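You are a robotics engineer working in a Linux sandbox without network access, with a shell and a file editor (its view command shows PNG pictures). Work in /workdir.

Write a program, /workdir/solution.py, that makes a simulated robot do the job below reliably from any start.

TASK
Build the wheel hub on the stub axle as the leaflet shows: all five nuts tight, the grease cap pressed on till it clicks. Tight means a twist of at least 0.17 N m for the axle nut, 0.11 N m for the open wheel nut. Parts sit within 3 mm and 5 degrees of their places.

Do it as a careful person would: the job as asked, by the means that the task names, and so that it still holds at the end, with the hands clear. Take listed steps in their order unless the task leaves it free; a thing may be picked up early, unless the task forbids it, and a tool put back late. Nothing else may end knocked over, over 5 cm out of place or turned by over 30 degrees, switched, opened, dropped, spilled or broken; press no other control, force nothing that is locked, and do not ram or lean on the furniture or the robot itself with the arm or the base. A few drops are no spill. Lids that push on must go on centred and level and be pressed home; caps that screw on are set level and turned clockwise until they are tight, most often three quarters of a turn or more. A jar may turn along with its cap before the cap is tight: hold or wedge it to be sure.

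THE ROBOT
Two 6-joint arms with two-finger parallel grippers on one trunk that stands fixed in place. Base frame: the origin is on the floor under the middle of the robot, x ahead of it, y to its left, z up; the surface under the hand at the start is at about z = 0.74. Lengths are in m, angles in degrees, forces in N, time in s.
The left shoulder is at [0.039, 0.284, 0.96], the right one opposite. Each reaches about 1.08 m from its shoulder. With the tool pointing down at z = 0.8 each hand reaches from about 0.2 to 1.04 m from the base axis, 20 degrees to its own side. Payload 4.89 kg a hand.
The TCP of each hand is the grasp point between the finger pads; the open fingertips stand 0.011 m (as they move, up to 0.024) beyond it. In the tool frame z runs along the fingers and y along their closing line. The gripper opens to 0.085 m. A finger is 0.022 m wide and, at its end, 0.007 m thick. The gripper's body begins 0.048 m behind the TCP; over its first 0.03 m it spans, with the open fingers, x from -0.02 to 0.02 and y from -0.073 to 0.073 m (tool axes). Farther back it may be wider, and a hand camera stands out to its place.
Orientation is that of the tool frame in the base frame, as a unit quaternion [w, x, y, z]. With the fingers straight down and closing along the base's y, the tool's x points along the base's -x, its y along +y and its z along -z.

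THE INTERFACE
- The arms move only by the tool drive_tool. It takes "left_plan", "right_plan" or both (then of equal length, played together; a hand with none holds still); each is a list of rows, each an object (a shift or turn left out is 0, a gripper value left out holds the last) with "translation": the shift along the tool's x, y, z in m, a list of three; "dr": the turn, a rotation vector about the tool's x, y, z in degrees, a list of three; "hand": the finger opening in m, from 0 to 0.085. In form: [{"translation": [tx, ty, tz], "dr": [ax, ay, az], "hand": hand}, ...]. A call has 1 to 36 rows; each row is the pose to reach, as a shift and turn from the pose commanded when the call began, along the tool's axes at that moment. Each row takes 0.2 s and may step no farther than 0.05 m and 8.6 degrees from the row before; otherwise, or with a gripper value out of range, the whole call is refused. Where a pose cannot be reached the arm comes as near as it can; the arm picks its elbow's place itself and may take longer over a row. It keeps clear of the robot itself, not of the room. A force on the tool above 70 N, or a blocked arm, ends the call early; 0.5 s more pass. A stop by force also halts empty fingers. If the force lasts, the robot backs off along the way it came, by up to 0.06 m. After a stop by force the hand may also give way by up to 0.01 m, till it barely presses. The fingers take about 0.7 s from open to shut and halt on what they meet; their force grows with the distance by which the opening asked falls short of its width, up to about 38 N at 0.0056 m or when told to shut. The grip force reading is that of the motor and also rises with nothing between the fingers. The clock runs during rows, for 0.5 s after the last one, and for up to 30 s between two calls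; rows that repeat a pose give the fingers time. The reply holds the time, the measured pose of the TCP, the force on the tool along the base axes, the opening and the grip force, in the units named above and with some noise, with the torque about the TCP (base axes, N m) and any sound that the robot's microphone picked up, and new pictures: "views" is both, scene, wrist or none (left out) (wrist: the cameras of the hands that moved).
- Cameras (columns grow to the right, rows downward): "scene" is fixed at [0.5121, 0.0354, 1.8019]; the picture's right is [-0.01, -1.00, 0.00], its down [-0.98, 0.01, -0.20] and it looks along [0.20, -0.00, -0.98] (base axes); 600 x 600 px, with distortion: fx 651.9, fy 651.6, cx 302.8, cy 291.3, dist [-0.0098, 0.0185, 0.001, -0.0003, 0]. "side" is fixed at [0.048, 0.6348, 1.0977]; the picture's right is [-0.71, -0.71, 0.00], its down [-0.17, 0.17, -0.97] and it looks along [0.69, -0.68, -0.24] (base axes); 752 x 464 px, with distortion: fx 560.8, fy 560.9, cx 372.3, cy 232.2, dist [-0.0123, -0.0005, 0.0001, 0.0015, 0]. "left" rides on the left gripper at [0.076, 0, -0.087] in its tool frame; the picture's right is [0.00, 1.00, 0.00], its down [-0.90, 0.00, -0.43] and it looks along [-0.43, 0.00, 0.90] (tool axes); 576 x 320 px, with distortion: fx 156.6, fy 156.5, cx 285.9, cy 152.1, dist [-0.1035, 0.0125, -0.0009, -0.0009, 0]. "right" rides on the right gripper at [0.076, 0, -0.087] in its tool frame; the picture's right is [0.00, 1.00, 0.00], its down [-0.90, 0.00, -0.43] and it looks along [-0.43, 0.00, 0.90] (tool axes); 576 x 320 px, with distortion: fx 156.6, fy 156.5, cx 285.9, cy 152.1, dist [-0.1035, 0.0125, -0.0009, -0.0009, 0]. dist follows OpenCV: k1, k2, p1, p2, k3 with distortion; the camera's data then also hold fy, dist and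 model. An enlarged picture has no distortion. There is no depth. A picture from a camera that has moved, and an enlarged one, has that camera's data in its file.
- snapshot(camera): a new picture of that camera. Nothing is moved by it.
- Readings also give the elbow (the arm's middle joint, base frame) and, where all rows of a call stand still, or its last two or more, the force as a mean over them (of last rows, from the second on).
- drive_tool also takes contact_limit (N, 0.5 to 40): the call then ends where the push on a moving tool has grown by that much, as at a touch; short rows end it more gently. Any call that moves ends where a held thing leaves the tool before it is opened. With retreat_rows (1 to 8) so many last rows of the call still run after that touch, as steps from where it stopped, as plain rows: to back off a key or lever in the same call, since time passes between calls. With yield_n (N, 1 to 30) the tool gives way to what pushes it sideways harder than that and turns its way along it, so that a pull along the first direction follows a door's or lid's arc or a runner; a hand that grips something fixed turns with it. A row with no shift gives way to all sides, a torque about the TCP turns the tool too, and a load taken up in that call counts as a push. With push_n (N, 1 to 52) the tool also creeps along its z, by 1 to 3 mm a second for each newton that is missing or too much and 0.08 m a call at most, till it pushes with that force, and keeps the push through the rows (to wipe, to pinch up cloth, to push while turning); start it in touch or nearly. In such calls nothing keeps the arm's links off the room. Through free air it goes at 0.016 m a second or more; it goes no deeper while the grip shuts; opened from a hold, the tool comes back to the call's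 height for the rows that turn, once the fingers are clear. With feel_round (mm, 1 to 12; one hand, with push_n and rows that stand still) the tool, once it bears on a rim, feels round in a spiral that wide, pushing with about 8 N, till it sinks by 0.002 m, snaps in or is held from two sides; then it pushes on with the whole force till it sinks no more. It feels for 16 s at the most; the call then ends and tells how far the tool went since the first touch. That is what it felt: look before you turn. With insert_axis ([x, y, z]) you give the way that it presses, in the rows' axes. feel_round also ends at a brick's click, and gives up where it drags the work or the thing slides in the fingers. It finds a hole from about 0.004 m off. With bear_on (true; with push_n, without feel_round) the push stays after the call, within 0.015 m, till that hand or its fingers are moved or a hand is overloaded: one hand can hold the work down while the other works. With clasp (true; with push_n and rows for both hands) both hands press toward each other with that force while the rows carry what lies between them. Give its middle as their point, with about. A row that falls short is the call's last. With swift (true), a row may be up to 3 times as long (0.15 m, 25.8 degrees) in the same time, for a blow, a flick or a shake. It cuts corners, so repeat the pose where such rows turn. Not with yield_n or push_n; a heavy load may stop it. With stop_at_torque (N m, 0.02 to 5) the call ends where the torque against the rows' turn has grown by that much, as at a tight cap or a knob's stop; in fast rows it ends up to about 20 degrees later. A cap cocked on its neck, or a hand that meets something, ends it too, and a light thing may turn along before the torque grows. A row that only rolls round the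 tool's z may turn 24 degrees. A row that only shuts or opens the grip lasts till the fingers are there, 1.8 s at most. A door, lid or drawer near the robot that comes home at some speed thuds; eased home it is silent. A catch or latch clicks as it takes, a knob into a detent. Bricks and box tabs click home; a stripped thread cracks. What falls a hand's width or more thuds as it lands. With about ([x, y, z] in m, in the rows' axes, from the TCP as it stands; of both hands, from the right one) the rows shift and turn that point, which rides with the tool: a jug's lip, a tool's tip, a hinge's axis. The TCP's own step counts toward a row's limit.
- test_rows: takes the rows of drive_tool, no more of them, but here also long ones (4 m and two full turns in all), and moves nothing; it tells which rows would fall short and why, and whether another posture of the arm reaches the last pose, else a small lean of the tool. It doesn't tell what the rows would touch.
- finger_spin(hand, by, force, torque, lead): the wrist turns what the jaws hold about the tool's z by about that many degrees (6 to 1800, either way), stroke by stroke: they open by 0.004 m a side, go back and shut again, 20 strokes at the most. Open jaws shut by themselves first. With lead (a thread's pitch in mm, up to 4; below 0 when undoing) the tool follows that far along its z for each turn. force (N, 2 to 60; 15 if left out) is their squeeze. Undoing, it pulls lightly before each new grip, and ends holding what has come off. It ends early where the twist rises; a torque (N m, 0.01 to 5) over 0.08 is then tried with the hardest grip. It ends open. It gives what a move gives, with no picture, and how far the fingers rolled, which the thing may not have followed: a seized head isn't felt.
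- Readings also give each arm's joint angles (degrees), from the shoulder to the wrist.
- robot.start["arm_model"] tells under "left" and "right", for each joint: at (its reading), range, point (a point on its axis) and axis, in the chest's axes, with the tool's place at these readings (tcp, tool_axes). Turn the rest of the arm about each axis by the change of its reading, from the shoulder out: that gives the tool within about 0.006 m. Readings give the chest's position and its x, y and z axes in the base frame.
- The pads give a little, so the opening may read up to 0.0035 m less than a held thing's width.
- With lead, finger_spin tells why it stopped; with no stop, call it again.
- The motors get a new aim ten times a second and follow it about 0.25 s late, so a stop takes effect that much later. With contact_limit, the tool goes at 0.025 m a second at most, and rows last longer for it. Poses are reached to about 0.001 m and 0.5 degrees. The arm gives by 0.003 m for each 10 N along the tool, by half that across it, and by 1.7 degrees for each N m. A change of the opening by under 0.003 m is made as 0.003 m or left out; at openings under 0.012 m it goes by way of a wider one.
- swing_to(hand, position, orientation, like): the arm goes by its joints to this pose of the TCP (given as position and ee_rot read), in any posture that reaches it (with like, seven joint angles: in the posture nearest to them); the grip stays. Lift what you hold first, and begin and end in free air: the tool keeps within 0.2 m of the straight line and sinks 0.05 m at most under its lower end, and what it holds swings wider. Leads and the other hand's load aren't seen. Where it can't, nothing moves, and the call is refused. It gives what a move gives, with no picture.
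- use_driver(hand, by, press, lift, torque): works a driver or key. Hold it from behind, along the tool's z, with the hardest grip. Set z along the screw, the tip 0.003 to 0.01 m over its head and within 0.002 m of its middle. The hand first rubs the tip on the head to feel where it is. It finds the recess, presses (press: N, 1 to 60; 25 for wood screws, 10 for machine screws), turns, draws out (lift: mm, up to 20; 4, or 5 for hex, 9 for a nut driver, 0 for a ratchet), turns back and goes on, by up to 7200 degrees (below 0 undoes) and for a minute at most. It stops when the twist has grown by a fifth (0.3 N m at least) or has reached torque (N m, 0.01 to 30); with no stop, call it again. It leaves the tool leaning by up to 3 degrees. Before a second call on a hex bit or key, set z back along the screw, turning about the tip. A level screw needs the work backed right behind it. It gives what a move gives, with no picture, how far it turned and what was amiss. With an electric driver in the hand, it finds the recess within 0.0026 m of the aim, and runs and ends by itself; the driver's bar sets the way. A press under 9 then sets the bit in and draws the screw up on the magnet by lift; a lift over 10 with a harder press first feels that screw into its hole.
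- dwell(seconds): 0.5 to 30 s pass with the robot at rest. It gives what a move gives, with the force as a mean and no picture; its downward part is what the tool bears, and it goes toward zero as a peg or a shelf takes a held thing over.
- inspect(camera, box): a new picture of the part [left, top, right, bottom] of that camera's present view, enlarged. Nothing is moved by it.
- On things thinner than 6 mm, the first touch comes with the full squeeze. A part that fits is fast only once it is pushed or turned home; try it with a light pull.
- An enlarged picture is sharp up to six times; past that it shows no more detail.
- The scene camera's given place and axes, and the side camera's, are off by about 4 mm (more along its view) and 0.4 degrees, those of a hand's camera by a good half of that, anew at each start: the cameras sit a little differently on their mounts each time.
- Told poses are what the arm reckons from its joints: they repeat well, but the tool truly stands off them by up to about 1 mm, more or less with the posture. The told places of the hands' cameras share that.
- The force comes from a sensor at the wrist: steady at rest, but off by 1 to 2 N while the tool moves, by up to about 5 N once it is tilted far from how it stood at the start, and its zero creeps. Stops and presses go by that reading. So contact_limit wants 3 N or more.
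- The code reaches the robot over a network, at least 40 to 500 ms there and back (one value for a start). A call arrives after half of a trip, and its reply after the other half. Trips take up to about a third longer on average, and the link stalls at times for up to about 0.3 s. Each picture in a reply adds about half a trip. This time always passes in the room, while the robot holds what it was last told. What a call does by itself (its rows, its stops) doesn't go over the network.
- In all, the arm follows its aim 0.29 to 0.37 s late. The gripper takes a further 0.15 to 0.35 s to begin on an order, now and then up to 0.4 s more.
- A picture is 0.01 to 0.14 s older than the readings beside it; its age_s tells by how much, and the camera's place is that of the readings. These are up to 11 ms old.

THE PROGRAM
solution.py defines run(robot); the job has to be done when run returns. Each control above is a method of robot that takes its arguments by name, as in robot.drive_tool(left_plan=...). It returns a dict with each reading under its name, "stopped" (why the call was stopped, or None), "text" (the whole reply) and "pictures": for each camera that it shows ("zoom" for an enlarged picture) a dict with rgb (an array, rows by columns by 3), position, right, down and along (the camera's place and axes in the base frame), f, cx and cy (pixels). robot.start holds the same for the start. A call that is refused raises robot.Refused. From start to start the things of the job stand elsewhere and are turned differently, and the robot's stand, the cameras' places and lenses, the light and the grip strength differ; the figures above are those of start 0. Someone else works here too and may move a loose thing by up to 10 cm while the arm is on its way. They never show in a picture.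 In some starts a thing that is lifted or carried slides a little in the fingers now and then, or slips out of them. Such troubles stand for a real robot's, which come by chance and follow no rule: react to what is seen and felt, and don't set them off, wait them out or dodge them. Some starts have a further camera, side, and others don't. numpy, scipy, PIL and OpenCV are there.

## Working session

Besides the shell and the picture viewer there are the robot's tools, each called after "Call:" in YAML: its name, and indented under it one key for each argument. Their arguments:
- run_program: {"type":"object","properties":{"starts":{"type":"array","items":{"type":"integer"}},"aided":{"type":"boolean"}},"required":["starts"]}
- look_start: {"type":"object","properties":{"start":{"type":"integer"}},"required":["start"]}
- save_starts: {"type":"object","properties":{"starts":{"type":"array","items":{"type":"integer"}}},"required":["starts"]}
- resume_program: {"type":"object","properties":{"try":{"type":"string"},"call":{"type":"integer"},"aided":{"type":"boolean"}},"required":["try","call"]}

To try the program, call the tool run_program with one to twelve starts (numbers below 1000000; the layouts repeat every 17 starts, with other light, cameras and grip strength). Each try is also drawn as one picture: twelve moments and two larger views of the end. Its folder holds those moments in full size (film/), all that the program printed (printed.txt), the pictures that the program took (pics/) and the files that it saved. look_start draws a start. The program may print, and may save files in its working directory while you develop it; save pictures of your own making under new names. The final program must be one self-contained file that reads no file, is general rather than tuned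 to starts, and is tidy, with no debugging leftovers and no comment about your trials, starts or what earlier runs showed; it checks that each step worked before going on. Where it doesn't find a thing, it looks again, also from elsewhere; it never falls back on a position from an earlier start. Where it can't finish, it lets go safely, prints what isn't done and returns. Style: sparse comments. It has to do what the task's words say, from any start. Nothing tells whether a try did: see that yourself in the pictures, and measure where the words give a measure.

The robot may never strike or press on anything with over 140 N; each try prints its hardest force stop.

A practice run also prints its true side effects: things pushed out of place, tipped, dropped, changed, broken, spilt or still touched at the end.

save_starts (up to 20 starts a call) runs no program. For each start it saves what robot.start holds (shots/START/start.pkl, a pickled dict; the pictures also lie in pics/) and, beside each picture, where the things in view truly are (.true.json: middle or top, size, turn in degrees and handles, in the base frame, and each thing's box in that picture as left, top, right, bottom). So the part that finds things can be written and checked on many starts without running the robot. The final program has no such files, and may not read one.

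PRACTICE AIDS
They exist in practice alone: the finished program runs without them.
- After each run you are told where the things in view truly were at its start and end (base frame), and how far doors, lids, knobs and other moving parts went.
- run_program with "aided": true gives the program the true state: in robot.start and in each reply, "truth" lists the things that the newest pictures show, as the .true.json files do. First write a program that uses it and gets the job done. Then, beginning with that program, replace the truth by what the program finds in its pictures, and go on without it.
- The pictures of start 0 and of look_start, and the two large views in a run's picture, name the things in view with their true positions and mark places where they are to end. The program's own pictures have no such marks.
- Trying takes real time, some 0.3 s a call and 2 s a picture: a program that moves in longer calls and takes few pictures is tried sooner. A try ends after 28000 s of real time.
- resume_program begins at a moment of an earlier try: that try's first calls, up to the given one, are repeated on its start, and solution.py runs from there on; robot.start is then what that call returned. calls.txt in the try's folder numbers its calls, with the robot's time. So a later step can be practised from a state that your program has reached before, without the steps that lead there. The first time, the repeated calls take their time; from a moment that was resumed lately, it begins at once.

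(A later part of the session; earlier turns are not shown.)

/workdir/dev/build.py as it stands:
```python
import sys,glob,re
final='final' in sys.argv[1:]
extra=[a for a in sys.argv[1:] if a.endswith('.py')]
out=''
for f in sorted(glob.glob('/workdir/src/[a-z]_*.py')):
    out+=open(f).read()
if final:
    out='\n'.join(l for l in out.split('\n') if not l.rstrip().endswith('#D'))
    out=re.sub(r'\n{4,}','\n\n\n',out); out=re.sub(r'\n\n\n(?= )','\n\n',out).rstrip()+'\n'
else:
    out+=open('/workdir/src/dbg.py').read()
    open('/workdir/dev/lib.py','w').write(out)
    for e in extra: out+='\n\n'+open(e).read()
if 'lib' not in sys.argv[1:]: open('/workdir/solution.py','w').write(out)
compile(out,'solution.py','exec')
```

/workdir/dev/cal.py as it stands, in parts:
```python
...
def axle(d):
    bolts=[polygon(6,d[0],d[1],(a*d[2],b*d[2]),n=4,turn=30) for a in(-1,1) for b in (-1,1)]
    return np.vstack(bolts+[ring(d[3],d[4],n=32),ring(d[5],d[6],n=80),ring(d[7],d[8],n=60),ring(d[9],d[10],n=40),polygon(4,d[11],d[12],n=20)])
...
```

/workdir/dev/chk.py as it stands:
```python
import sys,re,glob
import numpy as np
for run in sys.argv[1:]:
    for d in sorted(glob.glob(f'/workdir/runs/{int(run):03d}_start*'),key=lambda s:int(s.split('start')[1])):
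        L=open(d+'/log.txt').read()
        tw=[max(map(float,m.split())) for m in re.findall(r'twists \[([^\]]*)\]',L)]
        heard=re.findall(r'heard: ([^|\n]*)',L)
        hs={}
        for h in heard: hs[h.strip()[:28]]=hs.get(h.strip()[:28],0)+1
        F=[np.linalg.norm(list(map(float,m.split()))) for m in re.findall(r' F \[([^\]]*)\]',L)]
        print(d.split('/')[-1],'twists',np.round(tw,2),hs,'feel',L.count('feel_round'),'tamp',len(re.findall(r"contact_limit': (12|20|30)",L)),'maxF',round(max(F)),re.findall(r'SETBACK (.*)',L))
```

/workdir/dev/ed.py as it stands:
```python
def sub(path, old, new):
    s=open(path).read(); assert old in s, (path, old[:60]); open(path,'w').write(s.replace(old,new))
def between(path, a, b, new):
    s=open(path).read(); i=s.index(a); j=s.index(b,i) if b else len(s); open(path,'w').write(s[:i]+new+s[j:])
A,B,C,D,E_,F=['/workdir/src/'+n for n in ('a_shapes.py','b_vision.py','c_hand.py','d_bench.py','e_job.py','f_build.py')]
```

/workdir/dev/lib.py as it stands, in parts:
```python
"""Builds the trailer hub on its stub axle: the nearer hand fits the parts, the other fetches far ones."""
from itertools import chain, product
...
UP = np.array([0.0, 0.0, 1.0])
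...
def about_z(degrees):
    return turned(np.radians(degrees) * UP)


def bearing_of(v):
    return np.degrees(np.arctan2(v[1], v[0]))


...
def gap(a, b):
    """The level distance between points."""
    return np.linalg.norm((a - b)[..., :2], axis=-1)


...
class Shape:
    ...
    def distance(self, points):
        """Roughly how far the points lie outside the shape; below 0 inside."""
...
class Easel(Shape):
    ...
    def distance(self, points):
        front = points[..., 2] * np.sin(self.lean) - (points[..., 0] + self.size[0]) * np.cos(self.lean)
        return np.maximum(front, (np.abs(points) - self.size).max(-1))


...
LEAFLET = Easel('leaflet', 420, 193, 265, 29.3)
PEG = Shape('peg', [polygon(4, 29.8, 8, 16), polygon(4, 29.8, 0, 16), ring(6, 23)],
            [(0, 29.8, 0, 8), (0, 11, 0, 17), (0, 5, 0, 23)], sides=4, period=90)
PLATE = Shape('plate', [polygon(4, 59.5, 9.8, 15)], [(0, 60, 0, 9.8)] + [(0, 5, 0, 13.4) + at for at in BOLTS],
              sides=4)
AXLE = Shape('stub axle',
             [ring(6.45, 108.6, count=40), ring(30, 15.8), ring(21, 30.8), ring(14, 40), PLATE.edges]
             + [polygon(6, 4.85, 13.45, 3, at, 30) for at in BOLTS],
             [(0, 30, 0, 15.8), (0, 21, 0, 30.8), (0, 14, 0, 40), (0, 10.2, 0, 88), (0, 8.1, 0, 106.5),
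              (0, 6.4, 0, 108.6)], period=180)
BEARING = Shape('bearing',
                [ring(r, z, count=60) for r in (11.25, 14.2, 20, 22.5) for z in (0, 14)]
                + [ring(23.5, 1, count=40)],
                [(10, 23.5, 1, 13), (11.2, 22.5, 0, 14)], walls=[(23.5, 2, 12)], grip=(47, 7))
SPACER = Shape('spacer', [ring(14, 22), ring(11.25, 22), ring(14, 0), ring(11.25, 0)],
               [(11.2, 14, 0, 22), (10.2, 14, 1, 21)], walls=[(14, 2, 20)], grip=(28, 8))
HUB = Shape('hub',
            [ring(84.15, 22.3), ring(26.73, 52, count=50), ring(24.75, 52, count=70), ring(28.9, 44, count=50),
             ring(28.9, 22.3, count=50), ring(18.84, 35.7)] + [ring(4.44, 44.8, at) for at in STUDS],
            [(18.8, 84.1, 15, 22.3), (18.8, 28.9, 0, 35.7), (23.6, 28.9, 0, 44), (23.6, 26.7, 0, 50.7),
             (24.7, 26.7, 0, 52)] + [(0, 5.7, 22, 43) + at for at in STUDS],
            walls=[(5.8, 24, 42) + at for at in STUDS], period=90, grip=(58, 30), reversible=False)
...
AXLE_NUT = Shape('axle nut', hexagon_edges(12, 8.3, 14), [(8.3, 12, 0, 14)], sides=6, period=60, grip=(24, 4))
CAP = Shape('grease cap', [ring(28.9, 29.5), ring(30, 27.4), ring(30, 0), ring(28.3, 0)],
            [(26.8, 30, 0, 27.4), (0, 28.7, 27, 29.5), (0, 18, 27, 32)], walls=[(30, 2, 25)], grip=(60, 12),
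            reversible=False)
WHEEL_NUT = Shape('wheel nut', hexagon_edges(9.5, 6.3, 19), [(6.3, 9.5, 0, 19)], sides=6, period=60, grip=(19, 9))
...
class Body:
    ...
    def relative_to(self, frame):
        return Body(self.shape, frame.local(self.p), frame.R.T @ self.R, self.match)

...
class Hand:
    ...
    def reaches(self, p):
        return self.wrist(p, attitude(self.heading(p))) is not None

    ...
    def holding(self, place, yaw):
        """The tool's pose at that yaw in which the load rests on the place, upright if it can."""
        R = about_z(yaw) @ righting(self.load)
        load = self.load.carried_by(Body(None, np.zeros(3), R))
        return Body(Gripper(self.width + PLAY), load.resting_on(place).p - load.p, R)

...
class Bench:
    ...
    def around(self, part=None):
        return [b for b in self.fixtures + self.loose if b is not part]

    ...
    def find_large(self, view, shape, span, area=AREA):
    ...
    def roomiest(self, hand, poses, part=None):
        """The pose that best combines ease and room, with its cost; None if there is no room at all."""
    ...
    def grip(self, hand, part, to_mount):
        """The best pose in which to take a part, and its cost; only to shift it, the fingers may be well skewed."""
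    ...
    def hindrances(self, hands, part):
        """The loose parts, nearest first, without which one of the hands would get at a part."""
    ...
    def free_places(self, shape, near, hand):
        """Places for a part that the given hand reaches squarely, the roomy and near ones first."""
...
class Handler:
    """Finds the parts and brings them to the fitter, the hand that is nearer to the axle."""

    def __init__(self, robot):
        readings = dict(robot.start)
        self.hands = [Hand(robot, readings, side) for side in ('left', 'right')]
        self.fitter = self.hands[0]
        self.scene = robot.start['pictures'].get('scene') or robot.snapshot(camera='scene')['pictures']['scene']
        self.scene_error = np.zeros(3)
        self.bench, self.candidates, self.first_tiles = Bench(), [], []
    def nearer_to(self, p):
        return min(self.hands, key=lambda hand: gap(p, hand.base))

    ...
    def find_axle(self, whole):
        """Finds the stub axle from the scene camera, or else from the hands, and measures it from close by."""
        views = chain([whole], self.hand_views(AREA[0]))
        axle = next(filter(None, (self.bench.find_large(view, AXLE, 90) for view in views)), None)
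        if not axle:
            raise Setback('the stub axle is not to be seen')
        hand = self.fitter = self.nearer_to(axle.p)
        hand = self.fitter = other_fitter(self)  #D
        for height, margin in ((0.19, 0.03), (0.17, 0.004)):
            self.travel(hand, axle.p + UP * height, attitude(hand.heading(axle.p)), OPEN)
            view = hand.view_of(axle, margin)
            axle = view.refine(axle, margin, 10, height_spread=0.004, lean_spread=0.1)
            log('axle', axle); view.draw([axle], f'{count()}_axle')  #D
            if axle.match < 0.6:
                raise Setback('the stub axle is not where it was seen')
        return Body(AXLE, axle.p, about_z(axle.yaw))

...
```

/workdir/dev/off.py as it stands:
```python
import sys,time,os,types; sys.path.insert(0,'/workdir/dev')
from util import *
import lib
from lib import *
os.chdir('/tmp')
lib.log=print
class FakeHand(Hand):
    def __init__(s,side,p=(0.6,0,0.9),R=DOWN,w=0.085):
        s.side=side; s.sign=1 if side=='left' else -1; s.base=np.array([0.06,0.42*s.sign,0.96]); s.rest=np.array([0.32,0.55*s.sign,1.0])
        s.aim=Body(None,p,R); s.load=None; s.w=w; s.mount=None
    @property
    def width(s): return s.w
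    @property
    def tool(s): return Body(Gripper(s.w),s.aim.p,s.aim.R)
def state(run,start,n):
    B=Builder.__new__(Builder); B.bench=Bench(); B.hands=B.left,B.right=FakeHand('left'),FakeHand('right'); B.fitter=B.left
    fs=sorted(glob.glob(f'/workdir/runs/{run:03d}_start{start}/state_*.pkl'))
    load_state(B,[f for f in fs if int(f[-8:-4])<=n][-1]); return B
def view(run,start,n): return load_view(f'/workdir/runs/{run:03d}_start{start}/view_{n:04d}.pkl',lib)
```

Call:
run_program:
  starts: [83,89,85,75]

```text
start 83: the program ran to its end; ended at 1402 s after 370 calls; force stops 0; side effects: none; picture: runs/025_start83/film.png
truly, at the start (base frame, m): sealed bearing middle [0.737, -0.095, 0.747], turned -13.0 degrees; sealed bearing middle [0.629, -0.081, 0.747], turned 3.0 degrees; spacer tube middle [0.726, -0.337, 0.751], turned 112.0 degrees; wheel hub middle [0.668, 0.229, 0.766], turned 24.0 degrees; thrust washer middle [0.651, -0.259, 0.759], turned -87.0 degrees; axle nut middle [0.535, -0.116, 0.747], turned -17.0 degrees; grease cap middle [0.886, -0.155, 0.756], turned -102.0 degrees; open wheel nut middle [0.768, -0.16, 0.749], turned 39.0 degrees; open wheel nut middle [0.62, -0.33, 0.749], turned -43.0 degrees; open wheel nut middle [0.552, -0.352, 0.749], turned -134.0 degrees; open wheel nut middle [0.796, -0.269, 0.749], turned -81.0 degrees; washer peg middle [0.651, -0.259, 0.751], turned -87.0 degrees
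truly, at the end (base frame, m): sealed bearing middle [0.72, 0.05, 0.823], turned -58.0 degrees; sealed bearing middle [0.72, 0.05, 0.787], turned 7.0 degrees; spacer tube middle [0.72, 0.05, 0.805], turned 132.0 degrees; wheel hub middle [0.72, 0.05, 0.806], turned 0.0 degrees; thrust washer middle [0.72, 0.049, 0.831], turned -157.0 degrees; axle nut middle [0.72, 0.05, 0.84], turned -50.0 degrees; grease cap middle [0.72, 0.05, 0.84], turned -84.0 degrees; open wheel nut middle [0.77, 0.099, 0.813], turned 77.0 degrees; open wheel nut middle [0.77, 0.001, 0.813], turned -14.0 degrees; open wheel nut middle [0.671, 0.099, 0.813], turned 166.0 degrees; open wheel nut middle [0.671, 0.0, 0.813], turned -43.0 degrees

start 89: the program ran to its end; ended at 1387 s after 355 calls; force stops 0; side effects: none; picture: runs/025_start89/film.png
truly, at the start (base frame, m): sealed bearing middle [0.784, 0.072, 0.747], turned 154.0 degrees; sealed bearing middle [0.782, -0.135, 0.747], turned 26.0 degrees; spacer tube middle [0.696, -0.314, 0.751], turned 90.0 degrees; wheel hub middle [0.641, 0.377, 0.766], turned -52.0 degrees; thrust washer middle [0.565, -0.291, 0.759], turned -68.0 degrees; axle nut middle [0.76, -0.295, 0.747], turned -22.0 degrees; grease cap middle [0.562, -0.035, 0.756], turned 156.0 degrees; open wheel nut middle [0.849, -0.203, 0.749], turned 78.0 degrees; open wheel nut middle [0.694, -0.053, 0.749], turned -48.0 degrees; open wheel nut middle [0.771, -0.008, 0.749], turned -51.0 degrees; open wheel nut middle [0.949, -0.223, 0.749], turned -37.0 degrees; washer peg middle [0.565, -0.291, 0.751], turned -68.0 degrees
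truly, at the end (base frame, m): sealed bearing middle [0.67, 0.1, 0.787], turned 154.0 degrees; sealed bearing middle [0.67, 0.1, 0.823], turned 35.0 degrees; spacer tube middle [0.67, 0.1, 0.805], turned 116.0 degrees; wheel hub middle [0.67, 0.1, 0.806], turned -90.0 degrees; thrust washer middle [0.671, 0.1, 0.832], turned -59.0 degrees; axle nut middle [0.67, 0.1, 0.84], turned -24.0 degrees; grease cap middle [0.67, 0.1, 0.84], turned 171.0 degrees; open wheel nut middle [0.72, 0.149, 0.813], turned 135.0 degrees; open wheel nut middle [0.621, 0.15, 0.813], turned -135.0 degrees; open wheel nut middle [0.621, 0.051, 0.813], turned 16.0 degrees; open wheel nut middle [0.72, 0.05, 0.813], turned -74.0 degrees; washer peg middle [0.565, -0.291, 0.751], turned -68.0 degrees

start 85: the program ran to its end; ended at 1527 s after 894 calls; force stops 0; side effects: none; picture: runs/025_start85/film.png
truly, at the start (base frame, m): sealed bearing middle [0.645, -0.131, 0.747], turned -77.0 degrees; sealed bearing middle [0.553, -0.16, 0.747], turned 85.0 degrees; spacer tube middle [0.641, -0.058, 0.751], turned 158.0 degrees; wheel hub middle [0.659, 0.341, 0.766], turned -17.0 degrees; thrust washer middle [0.675, -0.215, 0.759], turned -114.0 degrees; axle nut middle [0.764, -0.02, 0.747], turned -126.0 degrees; grease cap middle [0.857, -0.003, 0.756], turned 91.0 degrees; open wheel nut middle [0.732, -0.076, 0.749], turned 72.0 degrees; open wheel nut middle [0.793, 0.194, 0.749], turned -164.0 degrees; open wheel nut middle [0.651, 0.006, 0.749], turned -173.0 degrees; open wheel nut middle [0.774, -0.18, 0.749], turned 67.0 degrees; washer peg middle [0.675, -0.215, 0.751], turned -114.0 degrees
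truly, at the end (base frame, m): sealed bearing middle [0.645, -0.131, 0.747], turned -77.0 degrees; sealed bearing middle [0.72, 0.1, 0.787], turned 94.0 degrees; spacer tube middle [0.72, 0.1, 0.805], turned 167.0 degrees; wheel hub middle [0.661, 0.339, 0.766], turned -11.0 degrees; thrust washer middle [0.675, -0.215, 0.759], turned -114.0 degrees; axle nut middle [0.794, -0.058, 0.747], turned -130.0 degrees; grease cap middle [0.857, -0.003, 0.756], turned 91.0 degrees; open wheel nut middle [0.732, -0.076, 0.749], turned 72.0 degrees; open wheel nut middle [0.598, 0.212, 0.749], turned -110.0 degrees; open wheel nut middle [0.643, -0.043, 0.749], turned 170.0 degrees; open wheel nut middle [0.774, -0.18, 0.749], turned 67.0 degrees
setback: no hub is at hand
setback: no hub is at hand
setback: no hub is at hand
setback: no hub is at hand
setback: no hub is at hand
setback: no hub is at hand
setback: no hub is at hand
setback: no hub is at hand
setback: no hub is at hand
setback: no hub is at hand
Not done: hub, outer bearing, washer, axle nut, grease cap, wheel nut 1, wheel nut 2, wheel nut 3, wheel nut 4, turning the hub as the leaflet shows (no hub is at hand).

start 75: the program ran to its end; ended at 1570 s after 482 calls; force stops 0; side effects: none; picture: runs/025_start75/film.png
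truly, at the start (base frame, m): sealed bearing middle [0.815, 0.211, 0.747], turned 76.0 degrees; sealed bearing middle [0.748, -0.088, 0.747], turned 128.0 degrees; spacer tube middle [0.712, -0.222, 0.751], turned 111.0 degrees; wheel hub middle [0.65, 0.344, 0.766], turned 88.0 degrees; thrust washer middle [0.613, -0.275, 0.759], turned -101.0 degrees; axle nut middle [0.854, 0.052, 0.747], turned -109.0 degrees; grease cap middle [0.926, -0.259, 0.756], turned 87.0 degrees; open wheel nut middle [0.746, 0.196, 0.749], turned 72.0 degrees; open wheel nut middle [0.548, -0.065, 0.749], turned 148.0 degrees; open wheel nut middle [0.587, -0.018, 0.749], turned 59.0 degrees; open wheel nut middle [0.621, -0.171, 0.749], turned 29.0 degrees; washer peg middle [0.613, -0.275, 0.751], turned -101.0 degrees
truly, at the end (base frame, m): sealed bearing middle [0.72, 0.1, 0.823], turned 47.0 degrees; sealed bearing middle [0.72, 0.1, 0.787], turned 136.0 degrees; spacer tube middle [0.72, 0.1, 0.805], turned 127.0 degrees; wheel hub middle [0.72, 0.1, 0.806], turned 90.0 degrees; thrust washer middle [0.72, 0.1, 0.832], turned -72.0 degrees; axle nut middle [0.72, 0.1, 0.84], turned -163.0 degrees; grease cap middle [0.72, 0.1, 0.84], turned 119.0 degrees; open wheel nut middle [0.77, 0.051, 0.813], turned -15.0 degrees; open wheel nut middle [0.671, 0.149, 0.813], turned 106.0 degrees; open wheel nut middle [0.77, 0.15, 0.813], turned -105.0 degrees; open wheel nut middle [0.671, 0.05, 0.813], turned -103.0 degrees
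setback: the wheel nut is not where it was seen
```

```bash
cd /workdir && python3 dev/chk.py 25; grep -c "^ *hub <" runs/025*/log.txt
```

```text
025_start75 twists [0.29 0.36 0.43 0.32 0.4 ] {'snap': 1} feel 0 tamp 0 maxF 23 ['the wheel nut is not where it was seen']
025_start83 twists [0.28 0.28 0.39 0.35 0.37 0.36] {'snap': 1} feel 0 tamp 0 maxF 24 []
025_start85 twists [] {} feel 0 tamp 0 maxF 4 ['no hub is at hand', 'no hub is at hand', 'no hub is at hand', 'no hub is at hand', 'no hub is at hand', 'no hub is at hand', 'no hub is at hand', 'no hub is at hand', 'no hub is at hand', 'no hub is at hand']
025_start89 twists [0.27 0.35 0.4  0.37 0.34] {'snap': 1} feel 0 tamp 1 maxF 14 []
runs/025_start75/log.txt:10
runs/025_start83/log.txt:2
runs/025_start85/log.txt:0
runs/025_start89/log.txt:2
```

```bash
cd /workdir && grep -n -A42 "===== hub" runs/025_start85/log.txt | cut -c1-200 | grep -v "n1  \|n2 h" | head -40; grep "stock" runs/025_start85/log.txt | tail -1; python3 - <<'EOF'
import sys; sys.path.insert(0,'/workdir/dev')
from off import *
B=state(25,85,200); print(B.bench.extent, B.bench.leaflet)
EOF
```

```text
109:    ===== hub
110-    grip <tool [659.  340.  788.5] yaw 180.0 lean [ 0. -0.] m 0.00> room 16.3
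111-[136] 252.3 L drive_ n12 h71  [658.8 340.3 887.7] yaw -0.0 [0.2 0.1] F [ 0.1 -0.6 -0.1] T [ 0.09 -0.02  0.01] w 71.4 g 0.1 
112-[137] 255.1 L drive_ n10  {'contact_limit': 8} [659.  340.4 845.8] yaw 0.0 [0.2 0.1] F [-0.4 -1.1  0.8] T [ 0.17 -0.08  0.02] w 71.4 g 0.2 
113-    look <hub [659.  340.  739.2] yaw 29.4 lean [0. 0.] m 0.79> -> <hub [659.5 341.1 739.9] yaw 27.8 lean [-0.  -0.1] m 0.86> [0.86, 0.76]
115-[140] 261.1 L drive_ n13  {'contact_limit': 8} [659.7 341.8 789.2] yaw 0.0 [0.2 0.1] F [-0.4 -1.2  0.6] T [ 0.18 -0.07  0.02] w 71.4 g 0.2 
116-[141] 263.3 L drive_ n1 h0  [659.9 341.4 789.5] yaw -0.0 [ 0.  -0.1] F [-0.5 -1.   2. ] T [ 0.27 -0.09  0.02] w 57.7 g 41.1 
118-[143] 265.4 L drive_ n3  {'contact_limit': 5} [659.9 341.4 789.3] yaw -0.0 [ 0.  -0.1] F [ 1.3 -1.6  0.1] T [ 0.21 -0.07 -0.03] w 57.7 g 40.1 stopped in row 2 (left hand): CONTACT
119-[144] 266.7 L drive_ n1 h71  [659.9 341.3 789.3] yaw -0.0 [ 0.  -0.1] F [-0.2 -0.7 -0.1] T [0.09 0.01 0.01] w 71.8 g 0.0 
120-    grip <tool [659.5 341.4 788.5] yaw 180.0 lean [ 0. -0.] m 0.00> room 16.3
121-[145] 268.8 L drive_ n5   [660.  341.3 845.9] yaw 0.0 [ 0.  -0.1] F [-0.2 -0.9  0.1] T [ 0.13 -0.04  0.01] w 71.8 g 0.1 
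123-    look <hub [659.5 341.4 739.2] yaw 27.8 lean [0. 0.] m 0.86> -> <hub [660.  341.2 739.8] yaw 27.9 lean [-0.  -0.1] m 0.86> [0.86, 0.76]
125-[149] 276.1 L drive_ n13  {'contact_limit': 8} [660.  341.2 789.2] yaw -0.0 [ 0.  -0.1] F [-0.1 -1.   0.1] T [ 0.15 -0.03  0.01] w 71.8 g 0.0 
126-[150] 278.1 L drive_ n1 h0  [660.  341.3 789.3] yaw 0.0 [ 0.  -0.1] F [-0.  -1.1  0.3] T [ 0.25 -0.07  0.02] w 57.7 g 41.1 
128-[152] 280.1 L drive_ n3  {'contact_limit': 5} [660.1 341.3 789.2] yaw 0.0 [ 0.  -0.1] F [ 0.9 -1.8  0.4] T [ 0.14 -0.08  0.  ] w 57.7 g 41.5 stopped in row 2 (left hand): CONTACT
129-[153] 281.5 L drive_ n1 h71  [660.1 341.3 789.2] yaw 0.0 [-0.1 -0.1] F [-0.2 -0.7  0.6] T [ 0.12 -0.08  0.02] w 71.4 g 0.1 
130-    grip <tool [660.  341.3 788.5] yaw 180.0 lean [ 0. -0.] m 0.00> room 16.3
131-[154] 283.6 L drive_ n5   [659.9 341.4 845.4] yaw -0.0 [-0.1 -0.1] F [-0.5 -0.5 -0.1] T [ 0.08 -0.08  0.  ] w 71.8 g 0.2 
133-    look <hub [660.  341.3 739.2] yaw 27.9 lean [0. 0.] m 0.86> -> <hub [659.7 341.1 739.8] yaw 28.0 lean [-0.  -0.1] m 0.86> [0.86, 0.73]
135-[158] 291.0 L drive_ n13  {'contact_limit': 8} [659.2 341.6 789.3] yaw -0.0 [-0.1 -0.1] F [-0.4 -1.3  0.2] T [ 0.2  -0.08  0.01] w 71.4 g 0.1 
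136-[159] 292.9 L drive_ n1 h0  [659.2 341.3 789.4] yaw -0.0 [0.2 0.1] F [-0.6 -1.   0.4] T [-0.03 -0.18  0.04] w 57.7 g 40.4 
138-[161] 295.0 L drive_ n3  {'contact_limit': 5} [659.3 341.3 789.3] yaw -0.0 [ 0.1 -0. ] F [-0.6 -1.5  1.4] T [0.45 0.   0.03] w 57.7 g 40.8 stopped in row 2 (left hand): CONTACT
139-[162] 296.4 L drive_ n1 h71  [659.3 341.3 789.3] yaw -0.0 [ 0.1 -0. ] F [-0.1 -1.1  0.4] T [ 0.16 -0.03  0.02] w 71.8 g 0.1 
140-    grip <tool [659.8 341.3 788.5] yaw 180.0 lean [ 0. -0.] m 0.00> room 16.3
141-[163] 298.5 L drive_ n5   [659.6 341.8 844.8] yaw 0.0 [ 0.1 -0. ] F [-0.6 -0.7 -0.4] T [ 0.09 -0.1  -0.01] w 71.8 g 0.0 
143-    look <hub [659.8 341.3 739.2] yaw 28.0 lean [-0.  0.] m 0.86> -> <hub [659.7 341.5 739.7] yaw 28.2 lean [-0.  -0.1] m 0.87> [0.87, 0.75]
145-[167] 305.9 L drive_ n13  {'contact_limit': 8} [659.4 341.1 789.1] yaw 0.0 [ 0.1 -0. ] F [-0.6 -0.9  0.3] T [ 0.14 -0.08  0.02] w 71.4 g 0.0 
146-[168] 308.1 L drive_ n1 h0  [659.3 341.1 789.3] yaw -0.0 [0.1 0.1] F [-0.5 -0.8  0.6] T [ 0.28 -0.17 -0.04] w 57.7 g 40.9 
148-[170] 310.2 L drive_ n3  {'contact_limit': 5} [659.3 341.2 789.2] yaw -0.0 [0.1 0.1] F [-1.8 -1.5  3.4] T [ 0.4  -0.01  0.03] w 57.7 g 40.9 stopped in row 3 (left hand): CONTACT
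149-[171] 311.6 L drive_ n1 h71  [659.3 341.1 789.2] yaw -0.0 [0.1 0.1] F [-0.  -0.9  0.6] T [ 0.13 -0.03  0.01] w 71.4 g 0.0 
150-    grip <tool [659.6 341.2 788.5] yaw 180.0 lean [ 0. -0.] m 0.00> room 16.3
151-[172] 313.8 L drive_ n5   [659.2 341.4 845.4] yaw -0.0 [0.1 0.1] F [-0.2 -0.7 -0.6] T [ 0.1  -0.05  0.  ] w 71.4 g 0.0 
    stock peg(673,-216,739 1.00) hub(661,339,739 0.81) washer(678,-217,747 1.00) grease cap(856,-5,739 0.92) wheel nut(773,-182,739 0.95) axle nut(793,-60,739 0.93) wheel nut(642,-44,739 0.93) wheel nut(598,211,739 0.93) wheel nut(731,-78,739 0.92) bearing(643,-132,739 0.83)
(array([ 0.55, -0.22]), array([0.86, 0.4 ])) <leaflet [1068.2   20.7  747.2] yaw 17.0 lean [0. 0.] m 1.00>
```

```bash
cd /workdir && cat > /tmp/e.py <<'EOF'
import sys,re; sys.path.insert(0,'/workdir/dev')
from ed import *
sub(E_,"brings them to the fitter, the hand that is nearer to the axle.","brings them to the fitter, the hand that puts them on.")
sub(E_,"""        hand = self.fitter = self.nearer_to(axle.p)
""","""        hub = self.bench.find_large(whole, HUB, 90) or axle
        able = [hand for hand in self.hands if hand.reaches(axle.p + UP * 0.19)] or [self.nearer_to(axle.p)]
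        hand = self.fitter = min(able, key=lambda hand: gap(hub.p, hand.base))
""")
sub(E_,'''"""Finds the stub axle from the scene camera, or else from the hands, and measures it from close by."""''','''"""Finds the stub axle, and has the hand best placed for it and the hub measure it from close by."""''')
sub(A,'the nearer hand fits the parts, the other fetches far ones.','one hand fits the parts, the other fetches far ones.')
EOF
python3 /tmp/e.py && python3 dev/build.py && cat > dev/hubmove.py <<'EOF'
import sys; sys.path.insert(0,'/workdir/dev')
from off import *
lib.log=lambda *a:None
rng=np.random.default_rng(0)
for run,s in [(22,s) for s in range(75,87)]+[(23,s) for s in range(87,92)]:
    n=next(int(f[-8:-4]) for f in sorted(glob.glob(f'/workdir/runs/{run:03d}_start{s}/state_*.pkl')) if pickle.load(open(f,'rb'))['tag']=='hub')
    out=''
    for a in range(0,360,30):
        B=state(run,s,n); b=B.bench
        hub=next(x for x in b.loose if x.shape is HUB)
        hub.p=hub.p+about_z(a)@[0.1,0,0]
        if any((x.distance(hub.p[None]+UP*0.02)[0] if x.shape in (LEAFLET,PLATE) else gap(x.middle,hub.p)-x.shape.radius)<0.086 for x in b.around(hub)): out+='x'; continue
        if b.grip(B.left,hub,True)[0]: out+='.'; continue
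        gs=[b.grip(h,hub,False) for h in B.hands]; k=np.argmin([g[1] for g in gs])
        if not gs[k][0]: out+='G'; continue
        h=B.hands[k]; h.load=hub.relative_to(gs[k][0]); h.aim=gs[k][0]; h.w=0.058; b.loose.remove(hub)
        for place in b.free_places(HUB,h.aim.p,B.left)[:150]:
            if b.roomiest(h,[h.holding(place,y) for y in range(0,360,20)])[0]:
                hub.p=place; b.loose.append(hub); h.load=None
                out+='s' if b.grip(B.left,hub,True)[0] else 'R'; break
        else: out+='P'
    print(s,out,flush=True)
EOF
python3 dev/hubmove.py
```

```text
75 x........xxx
76 x.......xxxx
77 .......xxxx.
78 xx.....xxxxx
79 x.....xxxxxx
80 .......xxxx.
81 xxxx.....xxx
82 s...........
83 .......xxxxx
84 sss.......ss
85 .........xxx
86 ss......xx.s
87 .......x....
88 .........x..
89 ............
90 x.......xxx.
91 ........xxxx
```

```bash
cd /workdir && cat > dev/partmove.py <<'EOF'
import sys; sys.path.insert(0,'/workdir/dev')
from off import *
lib.log=lambda *a:None
rng=np.random.default_rng(int(sys.argv[1]))
need={'inner bearing':BEARING,'spacer':SPACER,'outer bearing':BEARING,'axle nut':AXLE_NUT,'grease cap':CAP,'wheel nut 1':WHEEL_NUT,'wheel nut 3':WHEEL_NUT}
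tot={}
for run,s in [(22,s) for s in range(75,87)]+[(23,s) for s in range(87,92)]:
    tags={}
    for f in sorted(glob.glob(f'/workdir/runs/{run:03d}_start{s}/state_*.pkl')): tags.setdefault(pickle.load(open(f,'rb'))['tag'],int(f[-8:-4]))
    for tag,sh in need.items():
        for k in range(8):
            B=state(run,s,tags[tag]); b=B.bench
            ps=[x for x in b.loose if x.shape is sh]; part=ps[rng.integers(len(ps))]
            part.p=part.p+about_z(rng.uniform(0,360))@[rng.uniform(0.05,0.1),0,0]
            if part.p[0]<b.axle.p[0]-0.23: continue
            if any((x.distance(part.p[None]+UP*0.005)[0] if x.shape in (LEAFLET,PLATE,PEG) else gap(x.middle,part.p)-(x.shape.radius if x not in b.fitted else 0.02))<sh.radius+0.003 for x in b.around(part) if x.shape is not AXLE): continue
            if b.grip(B.left,part,True)[0]: r='.'
            elif any(b.grip(h,part,False)[0] for h in B.hands): r='s'
            elif any(b.grip(h,t,False)[0] for t in b.hindrances(B.hands,part) for h in B.hands): r='h'
            else:
                r='G'; print(s,tag,(part.p[:2]*1000).round(),'R',round(gap(part.p,b.axle.p)*1000),'bear',round(bearing_of(part.p-b.axle.p)),'base',round(min(gap(part.p,h.base) for h in B.hands)*1000),'leaflet',round(b.leaflet.distance(part.p[None])[0]*1000),'peg',[round(gap(x.p,part.p)*1000) for x in b.loose if x.shape is PEG],flush=True)
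            tot[r]=tot.get(r,0)+1
print(tot)
EOF
timeout 570 python3 dev/partmove.py 0
```

```text
75 axle nut [825. 100.] R 103 bear 0 base 829 leaflet 119 peg [432]
75 axle nut [805.  85.] R 85 bear -10 base 817 leaflet 135 peg [409]
75 axle nut [921.  94.] R 200 bear -2 base 920 leaflet 24 peg [481]
76 wheel nut 3 [935. 233.] R 115 bear -9 base 895 leaflet 124 peg [435]
76 wheel nut 3 [1039.  140.] R 244 bear -27 base 1018 leaflet 32 peg [446]
78 grease cap [1062.  -29.] R 440 bear -39 base 1076 leaflet 85 peg [501]
79 spacer [1115. -148.] R 425 bear -36 base 1090 leaflet 146 peg [477]
80 wheel nut 1 [870. 155.] R 109 bear -24 base 852 leaflet 126 peg [259]
84 wheel nut 3 [905.  45.] R 101 bear -33 base 925 leaflet 149 peg [282]
85 grease cap [814.  66.] R 99 bear -19 base 833 leaflet 133 peg [317]
89 wheel nut 1 [828.  40.] R 168 bear -21 base 857 leaflet 19 peg [421]
91 wheel nut 3 [941. 106.] R 128 bear -20 base 936 leaflet 127 peg [384]
91 wheel nut 3 [1020.   79.] R 212 bear -19 base 1019 leaflet 46 peg [426]
91 wheel nut 3 [1024.   82.] R 214 bear -18 base 1021 leaflet 43 peg [430]
91 wheel nut 3 [917. 105.] R 106 bear -25 base 913 leaflet 151 peg [367]
{'.': 370, 's': 381, 'G': 15}
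```

```bash
cd /workdir; ls; wc -l src/*.py solution.py
```

```text
dev
pics
runs
shots
solution.py
src
src_old1
src_old2
src_old3
src_old4
src_old5
src_old6
src_old7
start0
   287 src/a_shapes.py
   229 src/b_vision.py
   206 src/c_hand.py
   232 src/d_bench.py
    41 src/dbg.py
   277 src/e_job.py
   290 src/f_build.py
  1562 solution.py
  3124 total
```

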